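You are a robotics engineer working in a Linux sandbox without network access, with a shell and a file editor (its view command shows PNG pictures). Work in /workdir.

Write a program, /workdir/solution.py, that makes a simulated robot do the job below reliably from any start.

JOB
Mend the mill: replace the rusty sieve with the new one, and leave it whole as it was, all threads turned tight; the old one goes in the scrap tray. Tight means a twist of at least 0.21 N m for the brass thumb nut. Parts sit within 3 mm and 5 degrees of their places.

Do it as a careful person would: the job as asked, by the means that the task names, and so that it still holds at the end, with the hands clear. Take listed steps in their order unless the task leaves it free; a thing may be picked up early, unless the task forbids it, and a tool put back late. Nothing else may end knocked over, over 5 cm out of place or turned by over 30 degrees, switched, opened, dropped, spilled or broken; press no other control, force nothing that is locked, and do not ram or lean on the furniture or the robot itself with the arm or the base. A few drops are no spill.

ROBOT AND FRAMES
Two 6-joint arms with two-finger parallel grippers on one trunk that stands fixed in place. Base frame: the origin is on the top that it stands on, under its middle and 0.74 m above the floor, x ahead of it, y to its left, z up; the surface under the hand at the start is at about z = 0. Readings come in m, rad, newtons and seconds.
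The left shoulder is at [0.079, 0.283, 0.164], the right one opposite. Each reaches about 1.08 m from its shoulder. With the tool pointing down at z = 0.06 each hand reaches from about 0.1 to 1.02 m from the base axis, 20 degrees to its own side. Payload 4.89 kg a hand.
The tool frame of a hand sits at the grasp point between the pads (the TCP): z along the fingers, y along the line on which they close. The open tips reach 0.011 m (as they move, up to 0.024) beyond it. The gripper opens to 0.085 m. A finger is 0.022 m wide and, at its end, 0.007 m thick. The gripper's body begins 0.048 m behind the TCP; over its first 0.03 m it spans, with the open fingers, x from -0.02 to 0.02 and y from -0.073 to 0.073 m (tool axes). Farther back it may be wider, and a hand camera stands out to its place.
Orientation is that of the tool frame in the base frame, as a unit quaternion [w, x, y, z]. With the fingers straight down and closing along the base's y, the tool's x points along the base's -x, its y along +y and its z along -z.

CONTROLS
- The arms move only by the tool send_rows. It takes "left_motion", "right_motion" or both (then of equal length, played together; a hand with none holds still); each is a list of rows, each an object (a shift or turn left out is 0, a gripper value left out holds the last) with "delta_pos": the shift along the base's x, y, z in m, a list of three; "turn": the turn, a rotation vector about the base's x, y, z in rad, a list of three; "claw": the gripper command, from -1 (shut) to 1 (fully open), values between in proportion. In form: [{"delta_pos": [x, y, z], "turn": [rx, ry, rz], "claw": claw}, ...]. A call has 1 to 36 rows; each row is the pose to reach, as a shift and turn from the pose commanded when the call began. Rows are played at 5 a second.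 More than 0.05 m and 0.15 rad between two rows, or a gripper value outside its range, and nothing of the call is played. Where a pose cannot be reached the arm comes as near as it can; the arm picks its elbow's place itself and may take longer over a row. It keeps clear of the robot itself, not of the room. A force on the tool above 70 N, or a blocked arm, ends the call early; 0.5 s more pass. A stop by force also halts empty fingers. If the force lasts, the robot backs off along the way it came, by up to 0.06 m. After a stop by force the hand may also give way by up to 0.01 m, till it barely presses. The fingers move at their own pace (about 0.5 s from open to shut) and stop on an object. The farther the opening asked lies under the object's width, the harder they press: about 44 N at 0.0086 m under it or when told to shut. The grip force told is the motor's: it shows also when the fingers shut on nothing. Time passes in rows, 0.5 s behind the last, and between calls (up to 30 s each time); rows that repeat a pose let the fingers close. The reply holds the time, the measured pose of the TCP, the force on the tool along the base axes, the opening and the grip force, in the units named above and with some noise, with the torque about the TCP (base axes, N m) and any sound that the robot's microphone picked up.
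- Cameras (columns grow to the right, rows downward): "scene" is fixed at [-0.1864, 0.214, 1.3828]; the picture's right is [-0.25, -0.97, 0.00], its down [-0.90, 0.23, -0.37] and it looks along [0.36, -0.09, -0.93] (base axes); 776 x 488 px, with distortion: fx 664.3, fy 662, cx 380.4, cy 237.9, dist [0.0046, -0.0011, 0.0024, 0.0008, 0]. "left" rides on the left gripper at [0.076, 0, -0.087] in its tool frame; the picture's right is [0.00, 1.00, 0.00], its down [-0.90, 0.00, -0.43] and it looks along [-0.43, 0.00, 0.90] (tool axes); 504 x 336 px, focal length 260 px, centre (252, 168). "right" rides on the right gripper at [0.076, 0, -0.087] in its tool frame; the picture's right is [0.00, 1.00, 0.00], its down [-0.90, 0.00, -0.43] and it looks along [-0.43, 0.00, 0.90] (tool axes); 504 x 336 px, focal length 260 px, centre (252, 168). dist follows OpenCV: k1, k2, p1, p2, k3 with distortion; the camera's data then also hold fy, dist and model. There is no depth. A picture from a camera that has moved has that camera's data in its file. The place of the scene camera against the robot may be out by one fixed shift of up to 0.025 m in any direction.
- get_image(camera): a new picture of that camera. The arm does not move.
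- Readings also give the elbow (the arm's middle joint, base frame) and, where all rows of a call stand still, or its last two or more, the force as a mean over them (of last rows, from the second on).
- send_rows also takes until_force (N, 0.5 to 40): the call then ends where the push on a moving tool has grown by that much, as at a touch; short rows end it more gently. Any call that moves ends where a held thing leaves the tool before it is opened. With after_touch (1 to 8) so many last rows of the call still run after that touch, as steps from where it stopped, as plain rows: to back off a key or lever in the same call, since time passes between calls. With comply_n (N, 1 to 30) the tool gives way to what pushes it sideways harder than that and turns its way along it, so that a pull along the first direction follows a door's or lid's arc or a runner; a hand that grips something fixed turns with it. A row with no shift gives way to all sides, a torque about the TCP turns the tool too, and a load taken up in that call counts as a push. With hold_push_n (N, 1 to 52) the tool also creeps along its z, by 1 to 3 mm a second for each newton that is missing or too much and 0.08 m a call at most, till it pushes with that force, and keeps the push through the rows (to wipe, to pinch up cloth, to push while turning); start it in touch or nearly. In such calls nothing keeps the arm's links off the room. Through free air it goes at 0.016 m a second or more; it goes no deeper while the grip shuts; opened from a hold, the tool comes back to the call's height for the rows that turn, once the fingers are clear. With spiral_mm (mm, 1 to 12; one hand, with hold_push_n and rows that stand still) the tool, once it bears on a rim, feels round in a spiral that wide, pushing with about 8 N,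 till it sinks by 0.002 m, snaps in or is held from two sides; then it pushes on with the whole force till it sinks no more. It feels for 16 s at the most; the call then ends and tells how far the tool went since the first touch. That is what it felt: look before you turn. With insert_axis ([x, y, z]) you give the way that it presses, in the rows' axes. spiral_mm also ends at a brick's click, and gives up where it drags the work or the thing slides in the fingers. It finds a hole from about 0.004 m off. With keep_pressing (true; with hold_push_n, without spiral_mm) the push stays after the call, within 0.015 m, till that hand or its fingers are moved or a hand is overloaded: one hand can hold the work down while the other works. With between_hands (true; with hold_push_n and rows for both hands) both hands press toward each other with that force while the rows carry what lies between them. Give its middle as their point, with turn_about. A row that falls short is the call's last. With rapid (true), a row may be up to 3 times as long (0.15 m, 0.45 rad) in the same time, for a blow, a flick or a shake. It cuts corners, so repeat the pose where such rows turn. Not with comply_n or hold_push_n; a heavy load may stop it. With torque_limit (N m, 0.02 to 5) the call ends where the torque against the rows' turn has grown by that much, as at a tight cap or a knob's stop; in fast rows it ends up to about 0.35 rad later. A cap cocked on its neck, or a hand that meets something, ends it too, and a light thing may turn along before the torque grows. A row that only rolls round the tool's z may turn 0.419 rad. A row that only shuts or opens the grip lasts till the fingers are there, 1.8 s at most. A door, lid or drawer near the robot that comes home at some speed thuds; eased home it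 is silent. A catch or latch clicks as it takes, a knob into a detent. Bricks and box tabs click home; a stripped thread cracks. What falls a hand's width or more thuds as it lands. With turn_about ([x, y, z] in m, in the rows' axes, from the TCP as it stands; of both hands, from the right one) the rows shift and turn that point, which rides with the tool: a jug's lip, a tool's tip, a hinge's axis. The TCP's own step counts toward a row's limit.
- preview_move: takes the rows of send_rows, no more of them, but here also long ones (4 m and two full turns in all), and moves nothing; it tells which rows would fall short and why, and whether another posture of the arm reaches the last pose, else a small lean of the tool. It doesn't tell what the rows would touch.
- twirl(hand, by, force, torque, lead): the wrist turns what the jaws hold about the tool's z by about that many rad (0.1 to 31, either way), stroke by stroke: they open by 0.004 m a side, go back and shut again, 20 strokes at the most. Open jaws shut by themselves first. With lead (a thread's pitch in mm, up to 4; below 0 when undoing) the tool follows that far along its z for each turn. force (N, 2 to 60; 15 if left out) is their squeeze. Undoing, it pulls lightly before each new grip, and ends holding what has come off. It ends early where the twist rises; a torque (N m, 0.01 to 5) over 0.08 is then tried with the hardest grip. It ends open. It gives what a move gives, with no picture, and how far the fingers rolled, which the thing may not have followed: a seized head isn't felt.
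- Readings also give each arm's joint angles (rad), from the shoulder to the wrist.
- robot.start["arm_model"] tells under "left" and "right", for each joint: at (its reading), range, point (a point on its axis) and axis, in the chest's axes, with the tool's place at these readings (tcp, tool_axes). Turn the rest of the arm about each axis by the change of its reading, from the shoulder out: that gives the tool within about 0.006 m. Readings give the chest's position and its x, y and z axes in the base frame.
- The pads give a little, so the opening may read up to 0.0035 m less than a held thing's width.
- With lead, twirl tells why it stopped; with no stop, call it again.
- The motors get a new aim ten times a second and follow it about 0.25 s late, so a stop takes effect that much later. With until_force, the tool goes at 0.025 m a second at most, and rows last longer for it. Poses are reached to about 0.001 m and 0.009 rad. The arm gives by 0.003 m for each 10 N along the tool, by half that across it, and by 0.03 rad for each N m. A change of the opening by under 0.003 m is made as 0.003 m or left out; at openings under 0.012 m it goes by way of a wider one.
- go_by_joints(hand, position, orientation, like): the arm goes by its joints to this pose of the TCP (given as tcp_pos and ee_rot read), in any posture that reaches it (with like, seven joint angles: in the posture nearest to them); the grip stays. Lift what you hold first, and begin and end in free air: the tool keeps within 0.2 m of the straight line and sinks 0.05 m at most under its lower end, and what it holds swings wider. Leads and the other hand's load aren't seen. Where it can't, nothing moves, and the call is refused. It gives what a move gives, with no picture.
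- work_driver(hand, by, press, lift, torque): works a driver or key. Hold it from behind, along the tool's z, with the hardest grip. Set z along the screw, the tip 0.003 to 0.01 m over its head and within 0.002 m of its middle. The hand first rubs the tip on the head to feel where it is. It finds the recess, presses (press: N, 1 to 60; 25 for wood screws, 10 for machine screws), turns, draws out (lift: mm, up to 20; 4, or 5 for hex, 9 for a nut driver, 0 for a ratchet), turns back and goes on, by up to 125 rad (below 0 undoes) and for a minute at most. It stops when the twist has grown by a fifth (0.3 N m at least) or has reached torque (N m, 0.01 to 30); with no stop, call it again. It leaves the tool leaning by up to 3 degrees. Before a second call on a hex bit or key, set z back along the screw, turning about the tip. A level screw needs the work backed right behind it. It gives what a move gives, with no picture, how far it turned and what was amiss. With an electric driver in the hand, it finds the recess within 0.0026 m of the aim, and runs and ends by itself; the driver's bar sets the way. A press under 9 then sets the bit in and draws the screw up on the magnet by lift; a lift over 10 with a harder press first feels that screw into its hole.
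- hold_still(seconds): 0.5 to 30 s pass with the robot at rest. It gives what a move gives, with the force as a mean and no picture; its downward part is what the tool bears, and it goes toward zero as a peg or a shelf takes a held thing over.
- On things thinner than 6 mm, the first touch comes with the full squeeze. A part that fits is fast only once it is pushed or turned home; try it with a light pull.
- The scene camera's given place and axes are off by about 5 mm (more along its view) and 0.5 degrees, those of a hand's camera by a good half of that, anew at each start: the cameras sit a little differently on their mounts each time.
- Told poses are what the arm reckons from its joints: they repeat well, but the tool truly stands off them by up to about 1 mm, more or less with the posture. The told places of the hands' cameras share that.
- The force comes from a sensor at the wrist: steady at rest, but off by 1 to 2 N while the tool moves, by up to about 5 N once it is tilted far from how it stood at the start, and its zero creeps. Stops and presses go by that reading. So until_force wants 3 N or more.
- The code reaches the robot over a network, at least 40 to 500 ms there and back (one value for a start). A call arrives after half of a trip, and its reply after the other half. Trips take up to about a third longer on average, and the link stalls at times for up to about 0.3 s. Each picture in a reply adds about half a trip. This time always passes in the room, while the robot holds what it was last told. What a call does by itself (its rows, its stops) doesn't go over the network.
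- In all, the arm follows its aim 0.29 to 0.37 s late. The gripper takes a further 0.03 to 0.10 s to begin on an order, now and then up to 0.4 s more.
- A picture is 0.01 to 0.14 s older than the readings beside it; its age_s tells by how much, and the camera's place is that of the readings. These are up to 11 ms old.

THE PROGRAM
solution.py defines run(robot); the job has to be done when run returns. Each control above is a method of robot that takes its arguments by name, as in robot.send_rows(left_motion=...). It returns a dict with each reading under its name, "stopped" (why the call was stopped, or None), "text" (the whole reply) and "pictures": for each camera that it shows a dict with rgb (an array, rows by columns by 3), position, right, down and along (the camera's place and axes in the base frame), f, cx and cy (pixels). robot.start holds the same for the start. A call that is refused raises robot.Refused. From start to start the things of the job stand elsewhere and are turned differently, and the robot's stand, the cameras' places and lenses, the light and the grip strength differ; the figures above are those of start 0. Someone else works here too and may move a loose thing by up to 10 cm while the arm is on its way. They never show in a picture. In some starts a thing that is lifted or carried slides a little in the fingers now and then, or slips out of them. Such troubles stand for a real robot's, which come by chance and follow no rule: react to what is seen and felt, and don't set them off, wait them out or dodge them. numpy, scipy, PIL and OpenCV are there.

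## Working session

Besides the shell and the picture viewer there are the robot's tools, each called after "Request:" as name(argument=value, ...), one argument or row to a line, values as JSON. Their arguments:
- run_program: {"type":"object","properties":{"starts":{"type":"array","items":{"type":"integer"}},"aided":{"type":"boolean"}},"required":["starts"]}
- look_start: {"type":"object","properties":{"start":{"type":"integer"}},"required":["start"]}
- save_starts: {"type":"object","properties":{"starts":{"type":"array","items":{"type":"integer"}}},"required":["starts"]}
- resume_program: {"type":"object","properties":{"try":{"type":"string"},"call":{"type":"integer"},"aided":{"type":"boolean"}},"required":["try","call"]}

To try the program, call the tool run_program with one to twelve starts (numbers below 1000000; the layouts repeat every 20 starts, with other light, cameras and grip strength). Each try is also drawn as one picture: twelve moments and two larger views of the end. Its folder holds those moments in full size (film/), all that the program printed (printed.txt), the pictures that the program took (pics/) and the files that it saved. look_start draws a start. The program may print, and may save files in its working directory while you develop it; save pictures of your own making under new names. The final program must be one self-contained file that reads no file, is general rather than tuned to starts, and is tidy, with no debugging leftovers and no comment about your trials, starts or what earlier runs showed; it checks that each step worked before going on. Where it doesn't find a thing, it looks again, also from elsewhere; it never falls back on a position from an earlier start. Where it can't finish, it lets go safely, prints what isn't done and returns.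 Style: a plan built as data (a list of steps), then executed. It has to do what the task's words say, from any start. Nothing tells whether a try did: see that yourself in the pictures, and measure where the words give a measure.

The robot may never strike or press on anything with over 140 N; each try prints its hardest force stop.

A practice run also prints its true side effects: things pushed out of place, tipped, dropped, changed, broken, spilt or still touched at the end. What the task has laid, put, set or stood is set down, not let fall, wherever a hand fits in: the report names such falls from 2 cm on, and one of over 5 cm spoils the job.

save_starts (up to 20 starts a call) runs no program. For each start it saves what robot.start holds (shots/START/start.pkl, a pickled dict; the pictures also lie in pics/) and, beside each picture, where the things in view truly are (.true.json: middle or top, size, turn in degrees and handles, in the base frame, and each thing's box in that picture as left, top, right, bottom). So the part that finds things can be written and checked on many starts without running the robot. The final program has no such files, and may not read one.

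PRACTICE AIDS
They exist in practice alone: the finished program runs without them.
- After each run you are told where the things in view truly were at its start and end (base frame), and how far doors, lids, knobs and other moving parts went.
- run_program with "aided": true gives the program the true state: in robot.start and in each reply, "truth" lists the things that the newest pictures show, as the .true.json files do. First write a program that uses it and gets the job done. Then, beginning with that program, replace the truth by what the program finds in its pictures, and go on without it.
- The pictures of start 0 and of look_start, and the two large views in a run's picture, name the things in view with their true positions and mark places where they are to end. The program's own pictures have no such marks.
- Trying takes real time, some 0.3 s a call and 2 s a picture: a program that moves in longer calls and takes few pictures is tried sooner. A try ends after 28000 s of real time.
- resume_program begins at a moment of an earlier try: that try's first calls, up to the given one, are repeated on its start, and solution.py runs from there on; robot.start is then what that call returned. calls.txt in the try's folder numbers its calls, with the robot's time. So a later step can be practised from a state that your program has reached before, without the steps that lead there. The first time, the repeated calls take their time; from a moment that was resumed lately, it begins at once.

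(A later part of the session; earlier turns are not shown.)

View /workdir/v/m1.png

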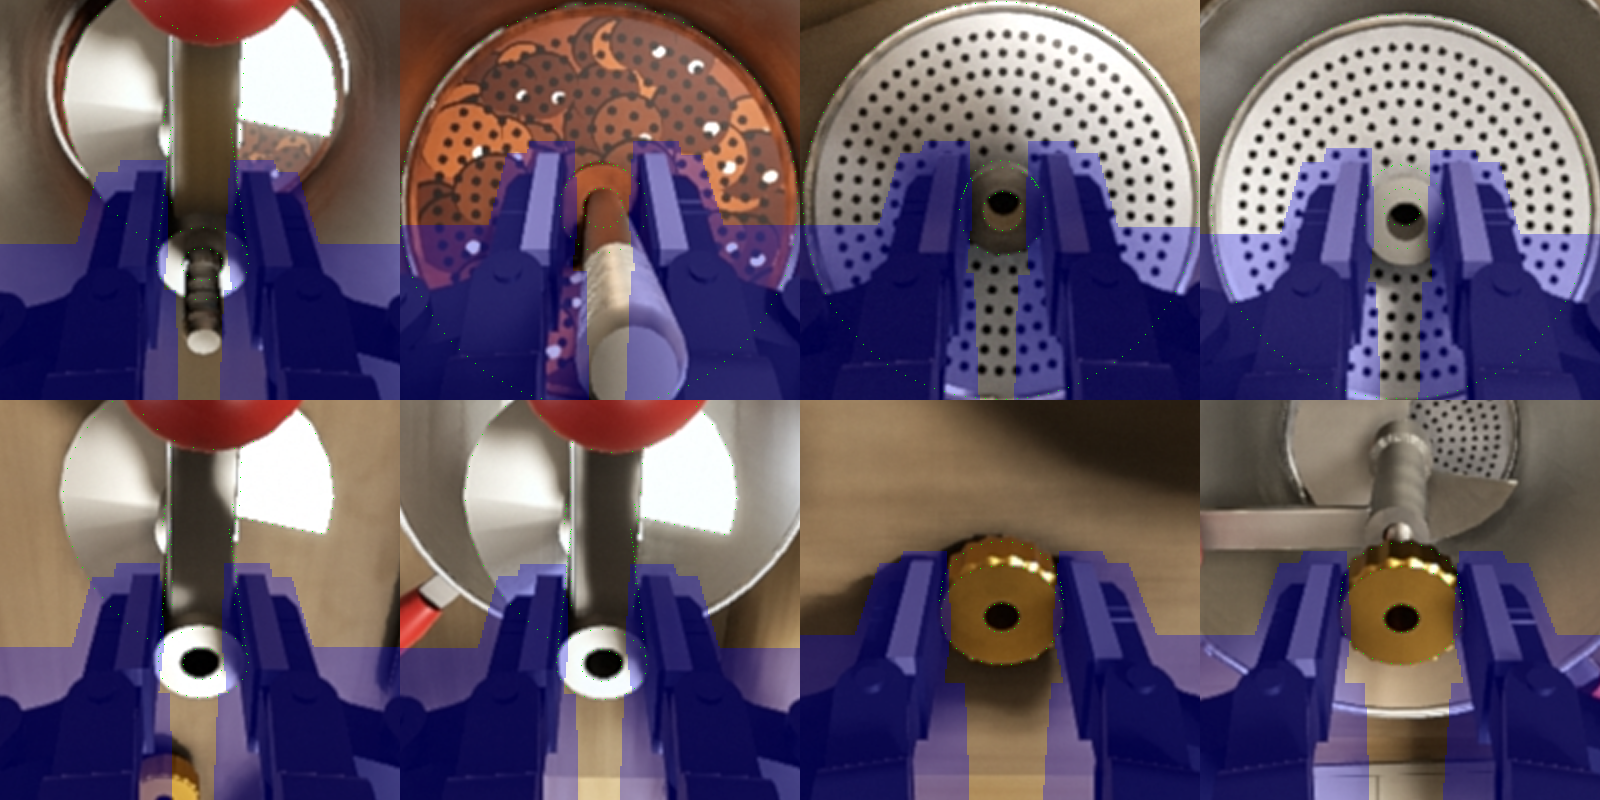

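```bash
cd /workdir; ls; ls src dev
```

```text
dev
pics
runs
shots
solution.py
src
start0
v
dev:
a1.py
e1.py
e10.py
e2.py
e20.py
e21.py
e3.py
e4.py
e5.py
e6.py
e7.py
e8.py
e9.py
geo.py
lib0.py
mont.py
mounts.pkl
off.py

src:
10_geometry.py
20_parts.py
30_vision.py
```

```bash
cd /workdir; cat src/10_geometry.py src/20_parts.py src/30_vision.py
```

```text
"""Mend the vegetable mill: swap its rusty sieve for the new one and build it up again.

The parts are found by matching their outlines in the pictures of the hand cameras.
Lengths are in metres and angles in radians, unless a name says degrees.
"""
from dataclasses import dataclass, field
from itertools import product

import cv2
import numpy as np
from scipy.ndimage import map_coordinates, maximum_filter
from scipy.optimize import least_squares
from scipy.spatial import cKDTree
from scipy.spatial.transform import Rotation

# ---------------------------------------------------------------- geometry

X, Y, UP = np.eye(3)


def unit(v):
    return v / np.maximum(np.linalg.norm(v, axis=-1, keepdims=True), 1e-12)


def turn(axis, degrees):
    return Rotation.from_rotvec(np.radians(degrees) * np.asarray(axis, float)).as_matrix()


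def bearing(v):
    return np.degrees(np.arctan2(v[1], v[0]))


def wrap(degrees):
    return (degrees + 180) % 360 - 180


def polar(radius, degrees, z=0.0):
    a = np.radians(degrees)
    return np.stack(np.broadcast_arrays(radius * np.cos(a), radius * np.sin(a), z), -1)


def lattice(half, step):
    """Points of a regular grid about the origin, with the given half extent along each axis."""
    ticks = [np.arange(-round(h / step), round(h / step) + 1) * step for h in half]
    return np.stack(np.meshgrid(*ticks, indexing='ij'), -1).reshape(-1, len(half))


class Pose:
    """A rigid placement: pose @ pose chains two of them, pose(points) carries points along."""

    def __init__(self, p=(0, 0, 0), r=np.eye(3)):
        self.p, self.r = np.array(p, float), np.array(r, float)

    def __call__(self, points):
        return np.asarray(points) @ self.r.T + self.p

    def __matmul__(self, other):
        return Pose(self(other.p), self.r @ other.r)

    def __add__(self, shift):
        return Pose(self.p + shift, self.r)

    @property
    def inverse(self):
        return Pose(-self.p @ self.r, self.r.T)

    @property
    def yaw(self):
        return bearing(self.r[:, 0])

    @property
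    def tilt(self):
        return np.degrees(np.arccos(np.clip(self.r[2, 2], -1, 1)))

    def at_height(self, z):
        return Pose([*self.p[:2], z], self.r)

    def nudged(self, change):
        """Shifted by change[:3] and turned about its own origin by change[3:], in the outer axes."""
        return Pose(self.p + change[:3], Rotation.from_rotvec(change[3:]).as_matrix() @ self.r)


def upright(p, yaw=0.0):
    return Pose(p, turn(UP, yaw))


def pointing_down(yaw=0.0, lean=0.0):
    """Tool axes with the fingers down. The hand leans toward the bearing yaw, away from its camera."""
    return turn(UP, yaw) @ turn(Y, lean) @ np.diag([-1.0, 1.0, -1.0])

# ---------------------------------------------------------------- the things of the job

BOARD_Z = 0.012
RIM_RADIUS, RIM_Z = 0.1017, 0.116
BOWL_WALL = [0.044, 0.060, RIM_Z], [0.058, 0.058, 0.0995]    # heights, radii
POST_TOP = 0.158
PITCH = 0.00125
HANDLE_Z = 0.107


def ring(radius, z, x=0.0):
    """Points and tangents of a level circle."""
    degrees = np.linspace(0, 360, int(np.clip(radius * 2500, 16, 120)), endpoint=False)
    return polar(radius, degrees, z) + x * X, polar(1, degrees + 90)


def stroke(corners, step=0.003):
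    """Points and tangents of a polyline."""
    points, tangents = [], []
    for a, b in zip(np.array(corners[:-1]), np.array(corners[1:])):
        count = max(1, round(np.linalg.norm(b - a) / step))
        points.append(a + np.outer((np.arange(count) + 0.5) / count, b - a))
        tangents.append(np.tile(unit(b - a), (count, 1)))
    return np.vstack(points), np.vstack(tangents)


@dataclass(eq=False)
class Shape:
    """What a thing looks like, in its own frame: z up its axis, the origin under its middle."""
    name: str
    edges: list                                   # (points, tangents) of its sharp edges
    rounds: list = field(default_factory=list)    # cylinders on the axis: (radius, bottom, top)
    balls: list = field(default_factory=list)     # (centre, radius)
    patches: list = field(default_factory=list)   # (colour, points)

    def outline(self, eye):
        """Points and tangents of the edges and silhouettes that can be seen from eye."""
        pieces = list(self.edges)
        for radius, bottom, top in self.rounds:
            spread = np.degrees(np.arccos(min(1.0, radius / np.hypot(*eye[:2]))))
            if (top - bottom) * np.hypot(*eye[:2]) > 0.003 * np.linalg.norm(eye):
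                for side in (bearing(eye) - spread, bearing(eye) + spread):
                    pieces.append(stroke([polar(radius, side, bottom), polar(radius, side, top)]))
        for centre, radius in self.balls:
            sight = unit(eye - centre)
            across = unit(np.cross(sight, X if abs(sight[0]) < 0.9 else Y))
            axes = np.array([across, np.cross(sight, across), sight])
            points, tangents = ring(radius, 0.0)
            pieces.append((centre + points @ axes, tangents @ axes))
        points, tangents = (np.vstack(column) for column in zip(*pieces))
        seen = ~self.hides(points, eye)
        return points[seen], tangents[seen]

    def hides(self, points, eye, slack=0.0004):
        ray = eye - points
        hidden = np.zeros(len(points), bool)
        rise = np.where(np.abs(ray[:, 2]) < 1e-9, 1e-9, ray[:, 2])
        nearest = -np.sum(points[:, :2] * ray[:, :2], 1) / np.maximum(np.sum(ray[:, :2] ** 2, 1), 1e-12)
        for radius, bottom, top in self.rounds:
            ends = np.sort([(bottom + slack - points[:, 2]) / rise, (top - slack - points[:, 2]) / rise], 0)
            first, last = np.maximum(ends[0], 0), np.minimum(ends[1], 1)
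            passing = points + ray * np.minimum(np.maximum(nearest, first), last)[:, None]
            hidden |= (first < last) & (np.hypot(passing[:, 0], passing[:, 1]) < radius - slack)
        for centre, radius in self.balls:
            along = np.maximum(np.sum((centre - points) * unit(ray), 1), 0)
            hidden |= np.linalg.norm(points + unit(ray) * along[:, None] - centre, axis=1) < radius - slack
        return hidden


def sieve_shape(name, colour):
    return Shape(name,
                 edges=[ring(0.054, 0.002), ring(0.010, 0.024), ring(0.010, 0.002), ring(0.0045, 0.024)],
                 rounds=[(0.054, 0.0, 0.002), (0.010, 0.002, 0.024)],
                 patches=[(colour, polar(r, np.arange(0, 360, 20), 0.002)) for r in (0.025, 0.042)])


BLADE_DEGREES = np.linspace(-102, 170, 55)
BLADE = polar(0.0493, BLADE_DEGREES, np.interp(BLADE_DEGREES, [75, 110, 140, 170], [0.001, 0.004, 0.0115, 0.023]))
KNOB = np.array([0.07, 0.0, 0.110])

BOWL = Shape('mill', edges=[ring(RIM_RADIUS, RIM_Z), ring(RIM_RADIUS - 0.0042, RIM_Z), ring(0.003, POST_TOP)])
OLD_SIEVE = sieve_shape('rusty sieve', 'rust')
NEW_SIEVE = sieve_shape('new sieve', 'white')
NUT = Shape('thumb nut',
            edges=[ring(0.0146, 0.0167), ring(0.0155, 0.007), ring(0.0043, 0.017), ring(0.0043, 0.0), ring(0.008, 0.0),
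                   ring(0.008, 0.007)],
            rounds=[(0.0146, 0.015, 0.0167), (0.0155, 0.007, 0.0155), (0.008, 0.0, 0.007)],
            patches=[('brass', polar(0.010, np.arange(0, 360, 30), 0.014))])
CRANK = Shape('crank',
              edges=[ring(0.010, 0.0845), ring(0.0045, 0.0845),
                     stroke([BLADE[0] * [0.3, 0.3, 1], *BLADE, BLADE[-1] * [0.3, 0.3, 1]], 0.004),
                     *(stroke([(0.010, y, 0.078), (0.062, y, 0.078)]) for y in (-0.007, 0.007))],
              rounds=[(0.0125, 0.0, 0.019), (0.010, 0.019, 0.0845)],
              balls=[(KNOB, 0.0115)],
              patches=[('red', KNOB - np.outer(np.linspace(-0.004, 0.022, 6), UP))])

# ---------------------------------------------------------------- seeing


def ramp(value, low, high):
    return np.clip((value - low) / (high - low), 0, 1)


# How much a pixel has a colour, from the logarithms of red over green and of green over blue.
COLOURS = {
    'brass': lambda rg, gb: ramp(gb - 0.6 * rg, 0.32, 0.46),
    'rust': lambda rg, gb: ramp(rg - 0.4 * gb, 0.16, 0.26) * ramp(rg - gb, 0.55, 0.40),
    'red': lambda rg, gb: ramp(rg - gb, 0.35, 0.60),
    'white': lambda rg, gb: ramp(np.hypot(rg, gb), 0.26, 0.14),
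    'blue': lambda rg, gb: ramp(gb, -0.10, -0.25),
}


def fingers(width):
    """The fingers and their links as boxes (low corner, high corner) in the tool frame."""
    inner = width / 2
    tip = np.interp(width, [0.02, 0.04, 0.06, 0.085], [0.0235, 0.022, 0.0185, 0.0105])
    elbow = np.interp(width, [0.02, 0.04, 0.085], [0.066, 0.069, 0.074])
    one_side = [((-0.011, inner, tip - 0.012), (0.011, inner + 0.008, tip)),
                ((-0.011, inner, tip - 0.038), (0.011, inner + 0.013, tip - 0.006)),
                ((-0.014, inner, tip - 0.052), (0.014, inner + 0.029, tip - 0.036)),
                ((-0.018, inner / 2, tip - 0.072), (0.018, (inner + 0.031 + elbow) / 2, tip - 0.052)),
                ((-0.018, inner / 2, tip - 0.104), (0.018, elbow, tip - 0.072))]
    boxes = np.array(one_side)
    return np.vstack([boxes, np.sort(boxes * [1, -1, 1], axis=1)])


def corners_of(box):
    return np.array(list(product(*box.T)))


class View:
    """A picture of a hand camera, with its edges, its colours and the hand's own fingers masked."""

    def __init__(self, picture, tool, width, mount, mill=None):
        self.told = Pose(picture['position'], np.column_stack([picture[k] for k in ('right', 'down', 'along')]))
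        self.focal, self.centre = picture['f'], np.array([picture['cx'], picture['cy']])
        self.mount, self.mill = mount, mill
        tone = np.log(cv2.GaussianBlur(picture['rgb'].astype(np.float32), (0, 0), 0.7) + 20)
        red, green, blue = np.moveaxis(tone, -1, 0)
        self.bands = np.dstack([(red + green + blue) / 3, red - green, green - blue])
        dx, dy = (cv2.Scharr(self.bands, -1, *order, scale=1 / 32) for order in ((1, 0), (0, 1)))
        self.colour = {name: rule(red - green, green - blue) for name, rule in COLOURS.items()}
        self.tensor = np.dstack([(dx * dx).sum(2), (dx * dy).sum(2), (dy * dy).sum(2)])
        xx, xy, yy = np.moveaxis(self.tensor, -1, 0)
        self.grain = np.dstack([xx - yy, 2 * xy]) / (xx + yy + 0.025 ** 2)[..., None]
        self.rough_grain = cv2.GaussianBlur(self.grain, (0, 0), 1.0)
        self.clear = np.ones(red.shape, np.uint8)
        for box in fingers(width):
            points = tool(corners_of(box))
            if self.camera.inverse(points)[:, 2].min() > 0.005:
                cv2.fillConvexPoly(self.clear, cv2.convexHull(self.project(points).astype(np.int32)), 0)
        self.clear = cv2.erode(self.clear, np.ones((7, 7)), borderValue=0)

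    @property
    def camera(self):
        return self.told @ Pose().nudged(self.mount)

    def project(self, points):
        local = self.camera.inverse(points)
        return self.centre + self.focal * local[..., :2] / np.maximum(local[..., 2:], 0.005)

    def read(self, image, pixels):
        height, width = self.clear.shape
        columns, rows = np.moveaxis(np.rint(pixels).astype(int), -1, 0)
        return image[np.clip(rows, 0, height - 1), np.clip(columns, 0, width - 1)]

    def sees(self, points):
        """Whether points are in the picture, hidden neither by the fingers nor by the wall of the bowl."""
        seen = self.read(self.clear, self.project(points)) > 0
        if self.mill is None or self.camera.p[2] < RIM_Z + 0.02:
            return seen
        own, eye = points - self.mill.p, self.camera.p - self.mill.p
        height = own[..., 2]
        crossing = own + (eye - own) * ((RIM_Z - height) / np.maximum(eye[2] - height, 1e-6))[..., None]
        through_mouth = np.hypot(crossing[..., 0], crossing[..., 1]) < RIM_RADIUS - 0.002
        inside = np.hypot(own[..., 0], own[..., 1]) < np.interp(height, *BOWL_WALL, left=0)
        return seen & ((height > RIM_Z - 0.002) | (through_mouth == inside))

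    def normals(self, points, tangents):
        along = unit(self.project(points + 1e-4 * tangents) - self.project(points))
        return np.stack([-along[..., 1], along[..., 0]], -1)

    def outline(self, shape, pose):
        points, tangents = shape.outline(pose.inverse(self.camera.p))
        return pose(points), tangents @ pose.r.T

    def evidence(self, shape, pose, shifts, rough):
        """For each shift of the pose: edge agreement, share of the outline in sight, and colour agreement."""
        points, tangents = self.outline(shape, pose)
        nx, ny = self.normals(points, tangents).T
        points = points + shifts[:, None]
        seen = self.sees(points)
        grain = self.read(self.rough_grain if rough else self.grain, self.project(points))
        edges = (grain[..., 0] * (nx * nx - ny * ny) + grain[..., 1] * 2 * nx * ny) * seen
        tint = np.zeros(len(shifts))
        for colour, patch in shape.patches:
            patch = pose(patch) + shifts[:, None]
            shown = self.sees(patch)
            found = self.read(self.colour[colour], self.project(patch)) * shown
            tint += found.sum(1) / np.maximum(shown.sum(1), 1) / len(shape.patches)
        return edges.mean(1), seen.mean(1), tint

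    def nearest_edges(self, pixels, normals, reach):
        """Along each normal: the distance to the best edge within reach, and how sure that edge is."""
        steps = np.arange(-reach - 0.5, reach + 0.6, 0.5)
        probes = pixels[:, None] + steps[:, None] * normals[:, None]
        xx, xy, yy = (map_coordinates(self.tensor[..., k], [probes[..., 1], probes[..., 0]], order=1)
                      for k in range(3))
        nx, ny = normals[:, :1], normals[:, 1:]
        across = np.maximum(xx * nx * nx + 2 * xy * nx * ny + yy * ny * ny, 0)
        slope, aligned = np.sqrt(across), ramp(across / (xx + yy + 0.012 ** 2), 0.5, 0.9)
        before, here, after = slope[:, :-2], slope[:, 1:-1], slope[:, 2:]
        merit = np.sqrt(here) * aligned[:, 1:-1] * ((here > before) & (here >= after))
        merit = merit * np.exp(-0.5 * (steps[1:-1] / reach) ** 2)
        pick = np.arange(len(pixels)), merit.argmax(1)
        bend = np.maximum(2 * here[pick] - before[pick] - after[pick], 1e-6)
        distance = steps[1:-1][pick[1]] + 0.25 * np.clip((after[pick] - before[pick]) / bend, -1, 1)
        return distance, aligned[:, 1:-1][pick] * (merit[pick] > 0)


def snap(scene, spread, reaches=(4, 3, 2, 2)):
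    """Fit numbers so that outlines fall on edges. scene(numbers) yields (view, shape, pose); spread is their doubt."""
    spread = np.array(spread, float)
    scaled = np.zeros(len(spread))
    for reach in reaches:
        matches = []
        for view, shape, pose in scene(scaled * spread):
            points, tangents = view.outline(shape, pose)
            pixels, normals = view.project(points), view.normals(points, tangents)
            distance, sure = view.nearest_edges(pixels, normals, reach)
            matches.append((pose.inverse(points), pixels + distance[:, None] * normals, normals,
                            np.sqrt(sure) * view.sees(points)))

        def misfit(numbers):
            gaps = np.concatenate([weight * np.sum((view.project(pose(own)) - goal) * normals, 1)
                                   for (view, _, pose), (own, goal, normals, weight)
                                   in zip(scene(numbers * spread), matches)])
            soft = reach / 3
            return np.r_[np.sign(gaps) * soft * np.sqrt(np.log1p((gaps / soft) ** 2)), 1.5 * numbers]

        scaled = least_squares(misfit, scaled, method='lm', max_nfev=12 * (len(spread) + 1)).x
    return scaled * spread


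def agreement(shape, views, pose, shifts=np.zeros((1, 3)), rough=False):
    """How well the pictures bear out the shape at each shift of the pose: by its edges, and by its colour."""
    edges, seen, tint = np.array([view.evidence(shape, pose, shifts, rough) for view in views]).transpose(1, 0, 2)
    weight = np.maximum(seen.sum(0), 0.5 * len(views))
    return edges.sum(0) / weight, (tint * seen).sum(0) / weight


@dataclass
class Match:
    pose: Pose
    edges: float
    tint: float

    @property
    def merit(self):
        return self.edges + 0.25 * self.tint


def refine(shape, views, pose, spread):
    """Fit a pose that is nearly right. spread holds the doubt in its three shifts and three turns."""
    free = np.flatnonzero(spread)

    def moved(numbers):
        return pose.nudged(np.eye(6)[:, free] @ numbers)

    fitted = moved(snap(lambda numbers: [(view, shape, moved(numbers)) for view in views], np.array(spread)[free]))
    edges, tint = agreement(shape, views, fitted)
    return Match(fitted, edges[0], tint[0])


def search(shape, views, poses, half, spread, keep=4):
    """The best match among the poses, each shifted about within half; the most promising ones are refined."""
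    trials = []
    for pose in poses:
        distance = min(np.linalg.norm(view.camera.p - pose.p) for view in views)
        shifts = lattice(half, max(0.0015, 2.5 * distance / views[0].focal))
        edges, tint = agreement(shape, views, pose, shifts, rough=True)
        merit = edges + 0.15 * tint
        trials.append((merit.max(), pose + shifts[merit.argmax()]))
    trials.sort(key=lambda trial: -trial[0])
    return max((refine(shape, views, pose, spread) for _, pose in trials[:keep]), key=lambda match: match.merit)
```

```bash
cd /workdir; cat dev/lib0.py dev/a1.py dev/off.py
```

```text
import json, pickle
import numpy as np
import cv2
from scipy.spatial.transform import Rotation as Rot

_log = open('log.txt', 'w')
import builtins
def print(*a): builtins.print(*a, file=_log, flush=True)
DOWN = np.diag([-1.0, 1.0, -1.0])
CAM_AT = np.array([0.076, 0.0, -0.087])
CAM_ALONG = np.array([-0.43, 0.0, 0.9028])

def rz(a): return Rot.from_euler('z', a, degrees=True).as_matrix()
def ry(a): return Rot.from_euler('y', a, degrees=True).as_matrix()
def rx(a): return Rot.from_euler('x', a, degrees=True).as_matrix()
def tool(yaw=0, tilt=0):
    # tilt > 0: fingers point back toward the camera's side (camera goes up)
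    return rz(yaw) @ ry(tilt) @ DOWN
def quat2R(q): return Rot.from_quat([q[1], q[2], q[3], q[0]]).as_matrix()

class Bot:
    def __init__(s, robot):
        s.r = robot; s.last = robot.start; s.n = 0
        s.cmd = {h: s.pose(h) for h in ('left', 'right')}
    def pose(s, h):
        return np.array(s.last[h + '_tcp_pos']), quat2R(s.last[h + '_ee_rot'])
    def sync(s, h): s.cmd[h] = s.pose(h)
    def call(s, name, **k):
        r = getattr(s.r, name)(**k)
        if 'left_tcp_pos' in r: s.last = r
        return r
    def show(s, h, tag=''):
        r = s.last; p, R = s.pose(h)
        print(f"[{r['time']:.1f}] {tag} {h} p={np.round(p,4)} yaw={np.degrees(np.arctan2(-R[0,1],R[1,1])):.1f} F={r[h+'_contact_force']} M={r[h+'_moment']} w={r[h+'_width']} g={r[h+'_gripper_force']} {str(r['stopped'] or '')[:90]}")
    def move(s, h, p=None, R=None, claw=None, step=0.04, rstep=0.13, hold=0, tag='', **k):
        p0, R0 = s.cmd[h]
        p = p0 if p is None else np.array(p, float); R = R0 if R is None else R
        d = p - p0; w = Rot.from_matrix(R @ R0.T).as_rotvec()
        n = max(1, int(np.ceil(max(np.linalg.norm(d) / step, np.linalg.norm(w) / rstep))))
        if n + hold > 36:
            r = s.move(h, p0 + d / 2, Rot.from_rotvec(w / 2).as_matrix() @ R0, claw, step, rstep, **k)
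            if r['stopped']: return r
            return s.move(h, p, R, claw, step, rstep, hold, tag, **k)
        rows = []
        for i in list(range(1, n + 1)) + [n] * hold:
            row = {'delta_pos': (d * i / n).tolist(), 'turn': (w * i / n).tolist()}
            if claw is not None: row['claw'] = claw
            rows.append(row)
        r = s.call('send_rows', **{h + '_motion': rows}, **k)
        s.cmd[h] = (p, R)
        pm, Rm = s.pose(h)
        if r['stopped'] or k.get('hold_push_n') or k.get('comply_n'): s.sync(h)
        s.show(h, tag + f' err={np.round((pm-p)*1000,1)}')
        return r
    def width(s, h, w, hold=2, tag='grip'):
        return s.move(h, claw=float(np.clip(w / 0.085 * 2 - 1, -1, 1)), hold=hold, tag=tag)
    def look(s, h, target, dist, yaw, tilt):
        R = tool(yaw, tilt)
        c = np.array(target) - dist * (R @ CAM_ALONG)
        return s.move(h, c - R @ CAM_AT, R, hold=1, tag='look')
    def snap(s, cam, name):
        r = s.r.get_image(camera=cam)
        pic = dict(r['pictures'][cam])
        pic['truth'] = r.get('truth'); pic['read'] = {k: v for k, v in r.items() if k not in ('pictures', 'truth')}
        pic['last'] = {k: v for k, v in s.last.items() if k not in ('pictures', 'truth')}
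        pickle.dump(pic, open(f'{name}.pkl', 'wb'))
        cv2.imwrite(f'{name}.png', pic['rgb'][:, :, ::-1])
        return pic
def truth(r):
    t = r['truth']
    if isinstance(t, dict): t = t.get('things', t)
    return {x['name']: x for x in t}
def where(robot, names=('brass thumb nut','mill crank','vegetable mill bowl','rusty sieve','new sieve'), cams=('scene',)):
    T = {}
    for c in cams: T.update(truth(robot.get_image(camera=c)))
    print('   TRUE', [(k[:9], v['centre'], v['yaw'], v['tilt']) for k, v in T.items() if k in names])
    return T
def extra(r): return [l for l in r['text'].split('\n') if not l.startswith(('left','right','chest','time'))]
def roll(b,h,ang,rate,dz=0,tag='roll',hold=0,**k):
    p,R=b.cmd[h]; n=int(np.ceil(abs(ang)/rate))
    rows=[{'turn':(R[:,2]*ang*i/n).tolist(),'delta_pos':[0,0,dz*i/n]} for i in list(range(1,n+1))+[n]*hold]
    r=b.call('send_rows',**{h+'_motion':rows},**k)
    b.cmd[h]=(p+[0,0,dz],Rot.from_rotvec(R[:,2]*ang).as_matrix()@R)
    if r['stopped']: b.cmd[h]=(b.cmd[h][0],b.pose(h)[1])
    b.show(h,tag+f" q6={r[h+'_joint angles'][6]}"); return r
class Lost(Exception): pass
NUT,CRANK,OLD,NEW,BOWL='brass thumb nut','mill crank','rusty sieve','new sieve','vegetable mill bowl'
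GRIP={NUT:(0.0235,0.028),CRANK:(0.010,0.015),OLD:(0.010,0.015),NEW:(0.010,0.015)}
def run(robot):
    b=Bot(robot); T=truth(robot.start); cnt=[0]
    FLIP=int(robot.start['left_tcp_pos'][0]*10000)%2; print('FLIP',FLIP)
    def snap(h,name):
        cnt[0]+=1; pic=b.snap(h,f'{cnt[0]:02d}_{name}_{h[0]}')
        new={x['name']:x for x in pic['truth']}
        for k,v in new.items():
            if k in T and 'centre' in v and k in (NUT,CRANK,OLD,NEW,BOWL,'scrap tray') and (np.linalg.norm(np.subtract(v['centre'],T[k]['centre']))>0.0015 or v['tilt']!=T[k]['tilt']): print('   TRUE',name,k,v['centre'],v['yaw'],v['tilt'])
        T.update(new)
    def axis(k):
        v=T[k]; c=np.array(v['centre']); a=np.radians(v['yaw'])
        if k==BOWL: c=c-rz(v['yaw'])@[-0.0237,0.0237,0]
        if k==CRANK: c=c-0.017*np.array([np.cos(a),np.sin(a),0])
        return c
    def at(k,z): return np.r_[axis(k)[:2],z]
    def carry(h,k,*a,**kw):
        r=b.move(h,*a,**kw)
        if r[h+'_width']<GRIP[k][1] or 'left the' in str(r['stopped']):
            print('LOST',k,r['stopped'],extra(r)); snap(h,'lost'); snap('scene','lost'); raise Lost()
        return r
    def park(h):
        s=1 if h=='left' else -1; p,R=b.cmd[h]
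        b.move(h,[p[0],p[1],max(p[2],0.25)]); b.move(h,[0.42,0.42*s,0.36],tool())
    def trim(h,p):
        b.move(h,p,hold=1)
        for i in range(2):
            e=p-b.pose(h)[0]
            if np.hypot(*e[:2])<0.0003: break
            b.cmd[h]=(p-e*[1,1,0],b.cmd[h][1]); b.move(h,p,hold=1,tag='trim')
    def hold_handle():
        a=T[BOWL]['yaw']+135; g=at(BOWL,0.107)+0.168*np.array([np.cos(np.radians(a)),np.sin(np.radians(a)),0]); R=tool(a-180,-20)
        b.move('left',g+[0.0,0.03,0.15],R,claw=0.2)
        b.move('left',g-0.06*R[:,2],R,hold=1); snap('left','handle')
        b.move('left',g-0.008*R[:,2],R,step=0.01,until_force=5)
        b.width('left',0.02,hold=1)
    def free_handle():
        b.width('left',0.05,hold=0); p,R=b.cmd['left']; b.move('left',p-0.08*R[:,2]); park('left')
    def q6(h): return b.last[h+'_joint angles'][6]
    def off(k): return {NUT:(tool(0),[0,0,0.0195]),CRANK:(tool(T[CRANK]['yaw']+180*FLIP),[0,0,0.024]),OLD:(tool(T[OLD]['yaw']%45-22.5,30),rz(T[OLD]['yaw']%45-22.5)@[0.0077,0,0.018]),NEW:(tool(T[NEW]['yaw']%45-22.5,30),rz(T[NEW]['yaw']%45-22.5)@[0.0077,0,0.018])}[k]
    def pick(h,k):
        for i in range(3):
            if T[k]['tilt']>8:
                print('NOT UPRIGHT',T[k]); c=np.array(T[k]['centre'])
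                q=b.cmd[h][0]; b.move(h,[q[0],q[1],0.28])
                for yaw,tilt,d in ((0,25,0.36),(0,0,0.3),(90,0,0.3),(-90,0,0.3),(0,45,0.3)):
                    b.look(h,c,d,yaw,tilt); snap(h,'fallen')
                raise SystemExit
            R,o=off(k); p=axis(k)+o
            q=b.cmd[h][0]
            if q[2]<0.2: b.move(h,[q[0],q[1],0.22])
            b.move(h,[p[0],p[1],0.22],R,claw=0.15 if k==NUT else -0.1,hold=1); snap(h,'over_'+k[:3])
            R,o=off(k); p=axis(k)+o
            b.move(h,[p[0],p[1],max(p[2]+0.045,0.175 if k==OLD else 0)],R,hold=1); snap(h,'near_'+k[:3])
            if np.linalg.norm(axis(k)+o-p)<0.004: break
            print('MOVED')
        r=b.move(h,p,step=0.01,hold=1,until_force=5); snap(h,'pre_'+k[:3])
        r=b.width(h,GRIP[k][0],hold=1); snap(h,'grip_'+k[:3])
        return b.pose(h)[0]-axis(k)
    def lift(h,k,z):
        p=b.cmd[h][0]; carry(h,k,[p[0],p[1],z],step=0.005,until_force=4.5,hold=1); snap(h,'lift_'+k[:3])
    def put(h,k,p):
        q=b.cmd[h][0]
        carry(h,k,[p[0],p[1],q[2]],step=0.03,hold=1); snap(h,'carried_'+k[:3])
        carry(h,k,p+[0,0,0.012],step=0.03); carry(h,k,p-[0,0,0.006],step=0.002,until_force=3,tag='SET'); snap(h,'set_'+k[:3])
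        b.width(h,0.048 if k==NUT else 0.038,hold=0); q=b.cmd[h][0]; b.move(h,[q[0],q[1],0.22],hold=1); snap(h,'left_'+k[:3])
    def thread(h,k,o,ztouch,zseat):
        p=at(BOWL,0)+[o[0],o[1],0]
        q=b.cmd[h][0]
        carry(h,k,[p[0],p[1],q[2]],step=0.03,hold=1); snap(h,'carried_'+k[:3])
        p=at(BOWL,0)+[o[0],o[1],0]
        trim(h,p+[0,0,ztouch+0.004]); snap(h,'aim_'+k[:3])
        for i in range(4):
            q=b.cmd[h][0]
            carry(h,k,[q[0],q[1],zseat-0.004],step=0.004,until_force=3,tag=f'SEAT {zseat}')
            if b.cmd[h][0][2]<zseat+0.003: break
            r=b.call('send_rows',**{h+'_motion':[{}]*5},hold_push_n=5,spiral_mm=4,insert_axis=[0,0,-1]); b.sync(h); b.show(h,'SPIRAL'); print(extra(r))
        snap(h,'seat_'+k[:3])
    def again(f):
        for i in range(4):
            try: return f()
            except Lost:
                for h in ('left','right'):
                    if b.last[h+'_width']<0.024: b.width(h,0.04,hold=0); q=b.cmd[h][0]; b.move(h,[q[0],q[1],max(q[2],0.25)],hold=1); snap(h,'after_loss')
    # looks
    b.move('left',[0.42,0.42,0.36],tool()); b.look('right',[0.28,0,0],0.45,0,25.5); snap('right','overview')
    for yaw,tilt in ((0,30),(-110,0),(10,0),(130,0)):
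        b.move('right',at(BOWL,0.215),tool(yaw,tilt),hold=1); snap('right','calib')
    park('right'); b.look('left',[0.28,0.05,0],0.45,0,25.5); snap('left','overview')
    for yaw,tilt in ((0,30),(110,0),(-10,0),(-130,0)):
        b.move('left',at(BOWL,0.215),tool(yaw,tilt),hold=1); snap('left','calib')
    hold_handle()
    h='right'
    b.move(h,at(BOWL,0.22),tool(-100),claw=0.1,hold=1); snap(h,'over_nut')
    trim(h,at(NUT,0.166)); snap(h,'pre_nut')
    for i in range(12):
        roll(b,h,2.6-q6(h),0.41,tag='  .'); b.width(h,0.0235,hold=0,tag='  .')
        if i==0: roll(b,h,-0.6,0.12,dz=0.0001); roll(b,h,-4.6,0.4,dz=0.0009)
        else: roll(b,h,-5.2,0.4,dz=0.00103)
        if i>=6:
            p=b.cmd[h][0]; r=b.move(h,p+[0,0,0.005],step=0.001,until_force=3,tag='PULL')
            if not r['stopped']: break
            b.cmd[h]=(np.r_[p[:2],b.cmd[h][0][2]],b.cmd[h][1]); b.move(h,p,tag='  .')
        b.width(h,0.042,hold=0,tag='  .')
    snap(h,'off_nut')
    roll(b,h,0.6-q6(h),0.3) if False else None
    free_handle()
    M=at(BOWL,0)
    def nut_out(first=[True]):
        if not first[0]: pick(h,NUT)
        first[0]=False
        lift(h,NUT,0.194); carry(h,NUT,None,tool(90)); put(h,NUT,M+[0.15,-0.11,0.040])
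    again(nut_out)
    def crank_out(): o=pick(h,CRANK); lift(h,CRANK,0.25); put(h,CRANK,M+[0.14,-0.25,0.096])
    again(crank_out)
    def old_out():
        o=pick(h,OLD); lift(h,OLD,0.196); put(h,OLD,np.array(T['scrap']['top'])+[o[0],o[1],0.03])
    again(old_out); park(h)
    def new_in():
        b.move('left',at(BOWL,0.19)+[0.0077,0,0],tool(0,30),claw=-0.1,hold=1); snap('left','post')
        o=pick('left',NEW); lift('left',NEW,0.196); thread('left',NEW,o,0.188,0.078); b.width('left',0.038,hold=0); q=b.cmd['left'][0]; b.move('left',[q[0],q[1],0.22],step=0.02,hold=1); snap('left','done_new')
    again(new_in); park('left')
    def crank_in():
        o=pick(h,CRANK); lift(h,CRANK,0.25); thread(h,CRANK,o,0.244,0.138); b.width(h,0.038,hold=0); q=b.cmd[h][0]; b.move(h,[q[0],q[1],0.22],hold=1); snap(h,'done_crank')
    again(crank_in)
    hold_handle()
    def nut_in():
        o=pick(h,NUT); lift(h,NUT,0.194); thread(h,NUT,o,0.186,0.174)
    again(nut_in)
    z0=b.cmd[h][0][2]
    for i in range(12):
        a=min(2.6-q6(h),5.2); r=roll(b,h,a,0.4 if z0-b.cmd[h][0][2]<0.0058 else 0.2,dz=-a*0.0002,torque_limit=0.15)
        if r['stopped']: break
        b.width(h,0.042,hold=0,tag='  .'); roll(b,h,-2.6-q6(h),0.41,tag='  .'); b.width(h,0.0235,hold=0,tag='  .')
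    r=b.call('twirl',hand=h,by=3.0,force=30,torque=0.33,lead=1.25); b.sync(h); b.show(h,'twirl'); print(extra(r))
    q=b.cmd[h][0]; b.move(h,[q[0],q[1],0.22],hold=1); snap(h,'done_nut'); free_handle(); park(h); snap('scene','end')
    print('END',[(k[:5],T[k]['centre'],T[k]['yaw'],T[k]['tilt']) for k in (BOWL,NEW,CRANK,NUT,OLD)])
"""offline helpers: load saved pictures as Views"""
import glob, pickle, sys, os
_src=''.join(open(f).read() for f in sorted(glob.glob('/workdir/src/[1-4]*.py')))
exec(compile(_src,'src','exec'))
def q2r(q): return Rotation.from_quat([q[1],q[2],q[3],q[0]]).as_matrix()
def loadview(f,mount=None):
    p=pickle.load(open(f,'rb')); h='left' if f.endswith('_l.pkl') else 'right'; L=p['last']
    tool=Pose(L[h+'_tcp_pos'],q2r(L[h+'_ee_rot']))
    v=View(p,tool,L[h+'_width'],np.zeros(6) if mount is None else mount); v.rgb=p['rgb']; v.tool=tool; v.hand=h; v.file=f
    v.T={t['name']:t for t in (p['truth'] or [])}
    return v
def truepose(t):
    c=np.array(t['centre']); n=t['name']
    if 'bowl' in n: return upright(np.r_[(c-turn(UP,t['yaw'])@[-0.0237,0.0237,0])[:2],0],t['yaw'])
    if 'crank' in n: return upright(c-polar(0.017,t['yaw'],0.06),t['yaw'])
    if 'nut' in n: return upright(c-[0,0,0.0085])
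    if 'sieve' in n: return upright(c-[0,0,0.012])
def draw(v,items,scale=2,crop=None):
    im=cv2.resize(v.rgb,None,fx=scale,fy=scale,interpolation=cv2.INTER_CUBIC)
    m=cv2.resize(v.clear,None,fx=scale,fy=scale,interpolation=0)==0; im[m]=im[m]*0.7+np.array([0,0,70])
    for s,P in items:
        for u in (v.project(v.outline(s,P)[0])+0.5)*scale-0.5:
            if abs(u).max()<5000: cv2.circle(im,(int(round(u[0])),int(round(u[1]))),1 if scale>2 else 0,(0,255,0),-1)
    if crop is not None:
        u=v.project(crop[0])*scale; h=int(crop[1]*scale); im=np.pad(im,((2*h,2*h),(2*h,2*h),(0,0))); x,y=np.clip(u,-h,[im.shape[1]-3*h,im.shape[0]-3*h]).astype(int)+2*h; im=im[y-h:y+h,x-h:x+h]
    return np.ascontiguousarray(im)
def sheet(f,ims,cols):
    h=max(i.shape[0] for i in ims); w=max(i.shape[1] for i in ims); M=np.zeros((h*((len(ims)+cols-1)//cols),w*cols,3),np.uint8)
    for k,i in enumerate(ims): M[k//cols*h:k//cols*h+i.shape[0],k%cols*w:k%cols*w+i.shape[1]]=i
    cv2.imwrite(f,M[:,:,::-1])
RUNS=sorted(glob.glob('/workdir/runs/01[23]_start*'),key=lambda s:int(s.split('start')[1]))
np.set_printoptions(precision=2,suppress=True,linewidth=200)
def calib(R,h):
    vs=[loadview(f) for f in sorted(glob.glob(R+f'/*calib_{h}.pkl'))]
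    m=truepose(vs[0].T['brass thumb nut']).at_height(0)
    def scene(x):
        for v in vs:
            v.mount=x[:6]; P=m+[x[6],x[7],0]
            yield v,BOWL,P
            yield v,NUT,P.at_height(0.138)
    x=snap(scene,[.003,.003,.004,.005,.005,.005,.002,.002],(12,8,5,4,3,2,2))
    return x[:6], m.p+[x[6],x[7],0], x[6:]
if os.path.exists('/workdir/dev/mounts.pkl'): MOUNT=pickle.load(open('/workdir/dev/mounts.pkl','rb'))
def cview(f):
    m=MOUNT[os.path.basename(os.path.dirname(f)),f[-5]]; v=loadview(f,m[0]); v.mill=Pose(m[1]); v.off=np.r_[m[2],0]
    if 'vegetable mill bowl' in v.T: v.mill=truepose(v.T['vegetable mill bowl'])+v.off
    return v
NAMES={'brass thumb nut':NUT,'mill crank':CRANK,'rusty sieve':OLD_SIEVE,'new sieve':NEW_SIEVE}
```

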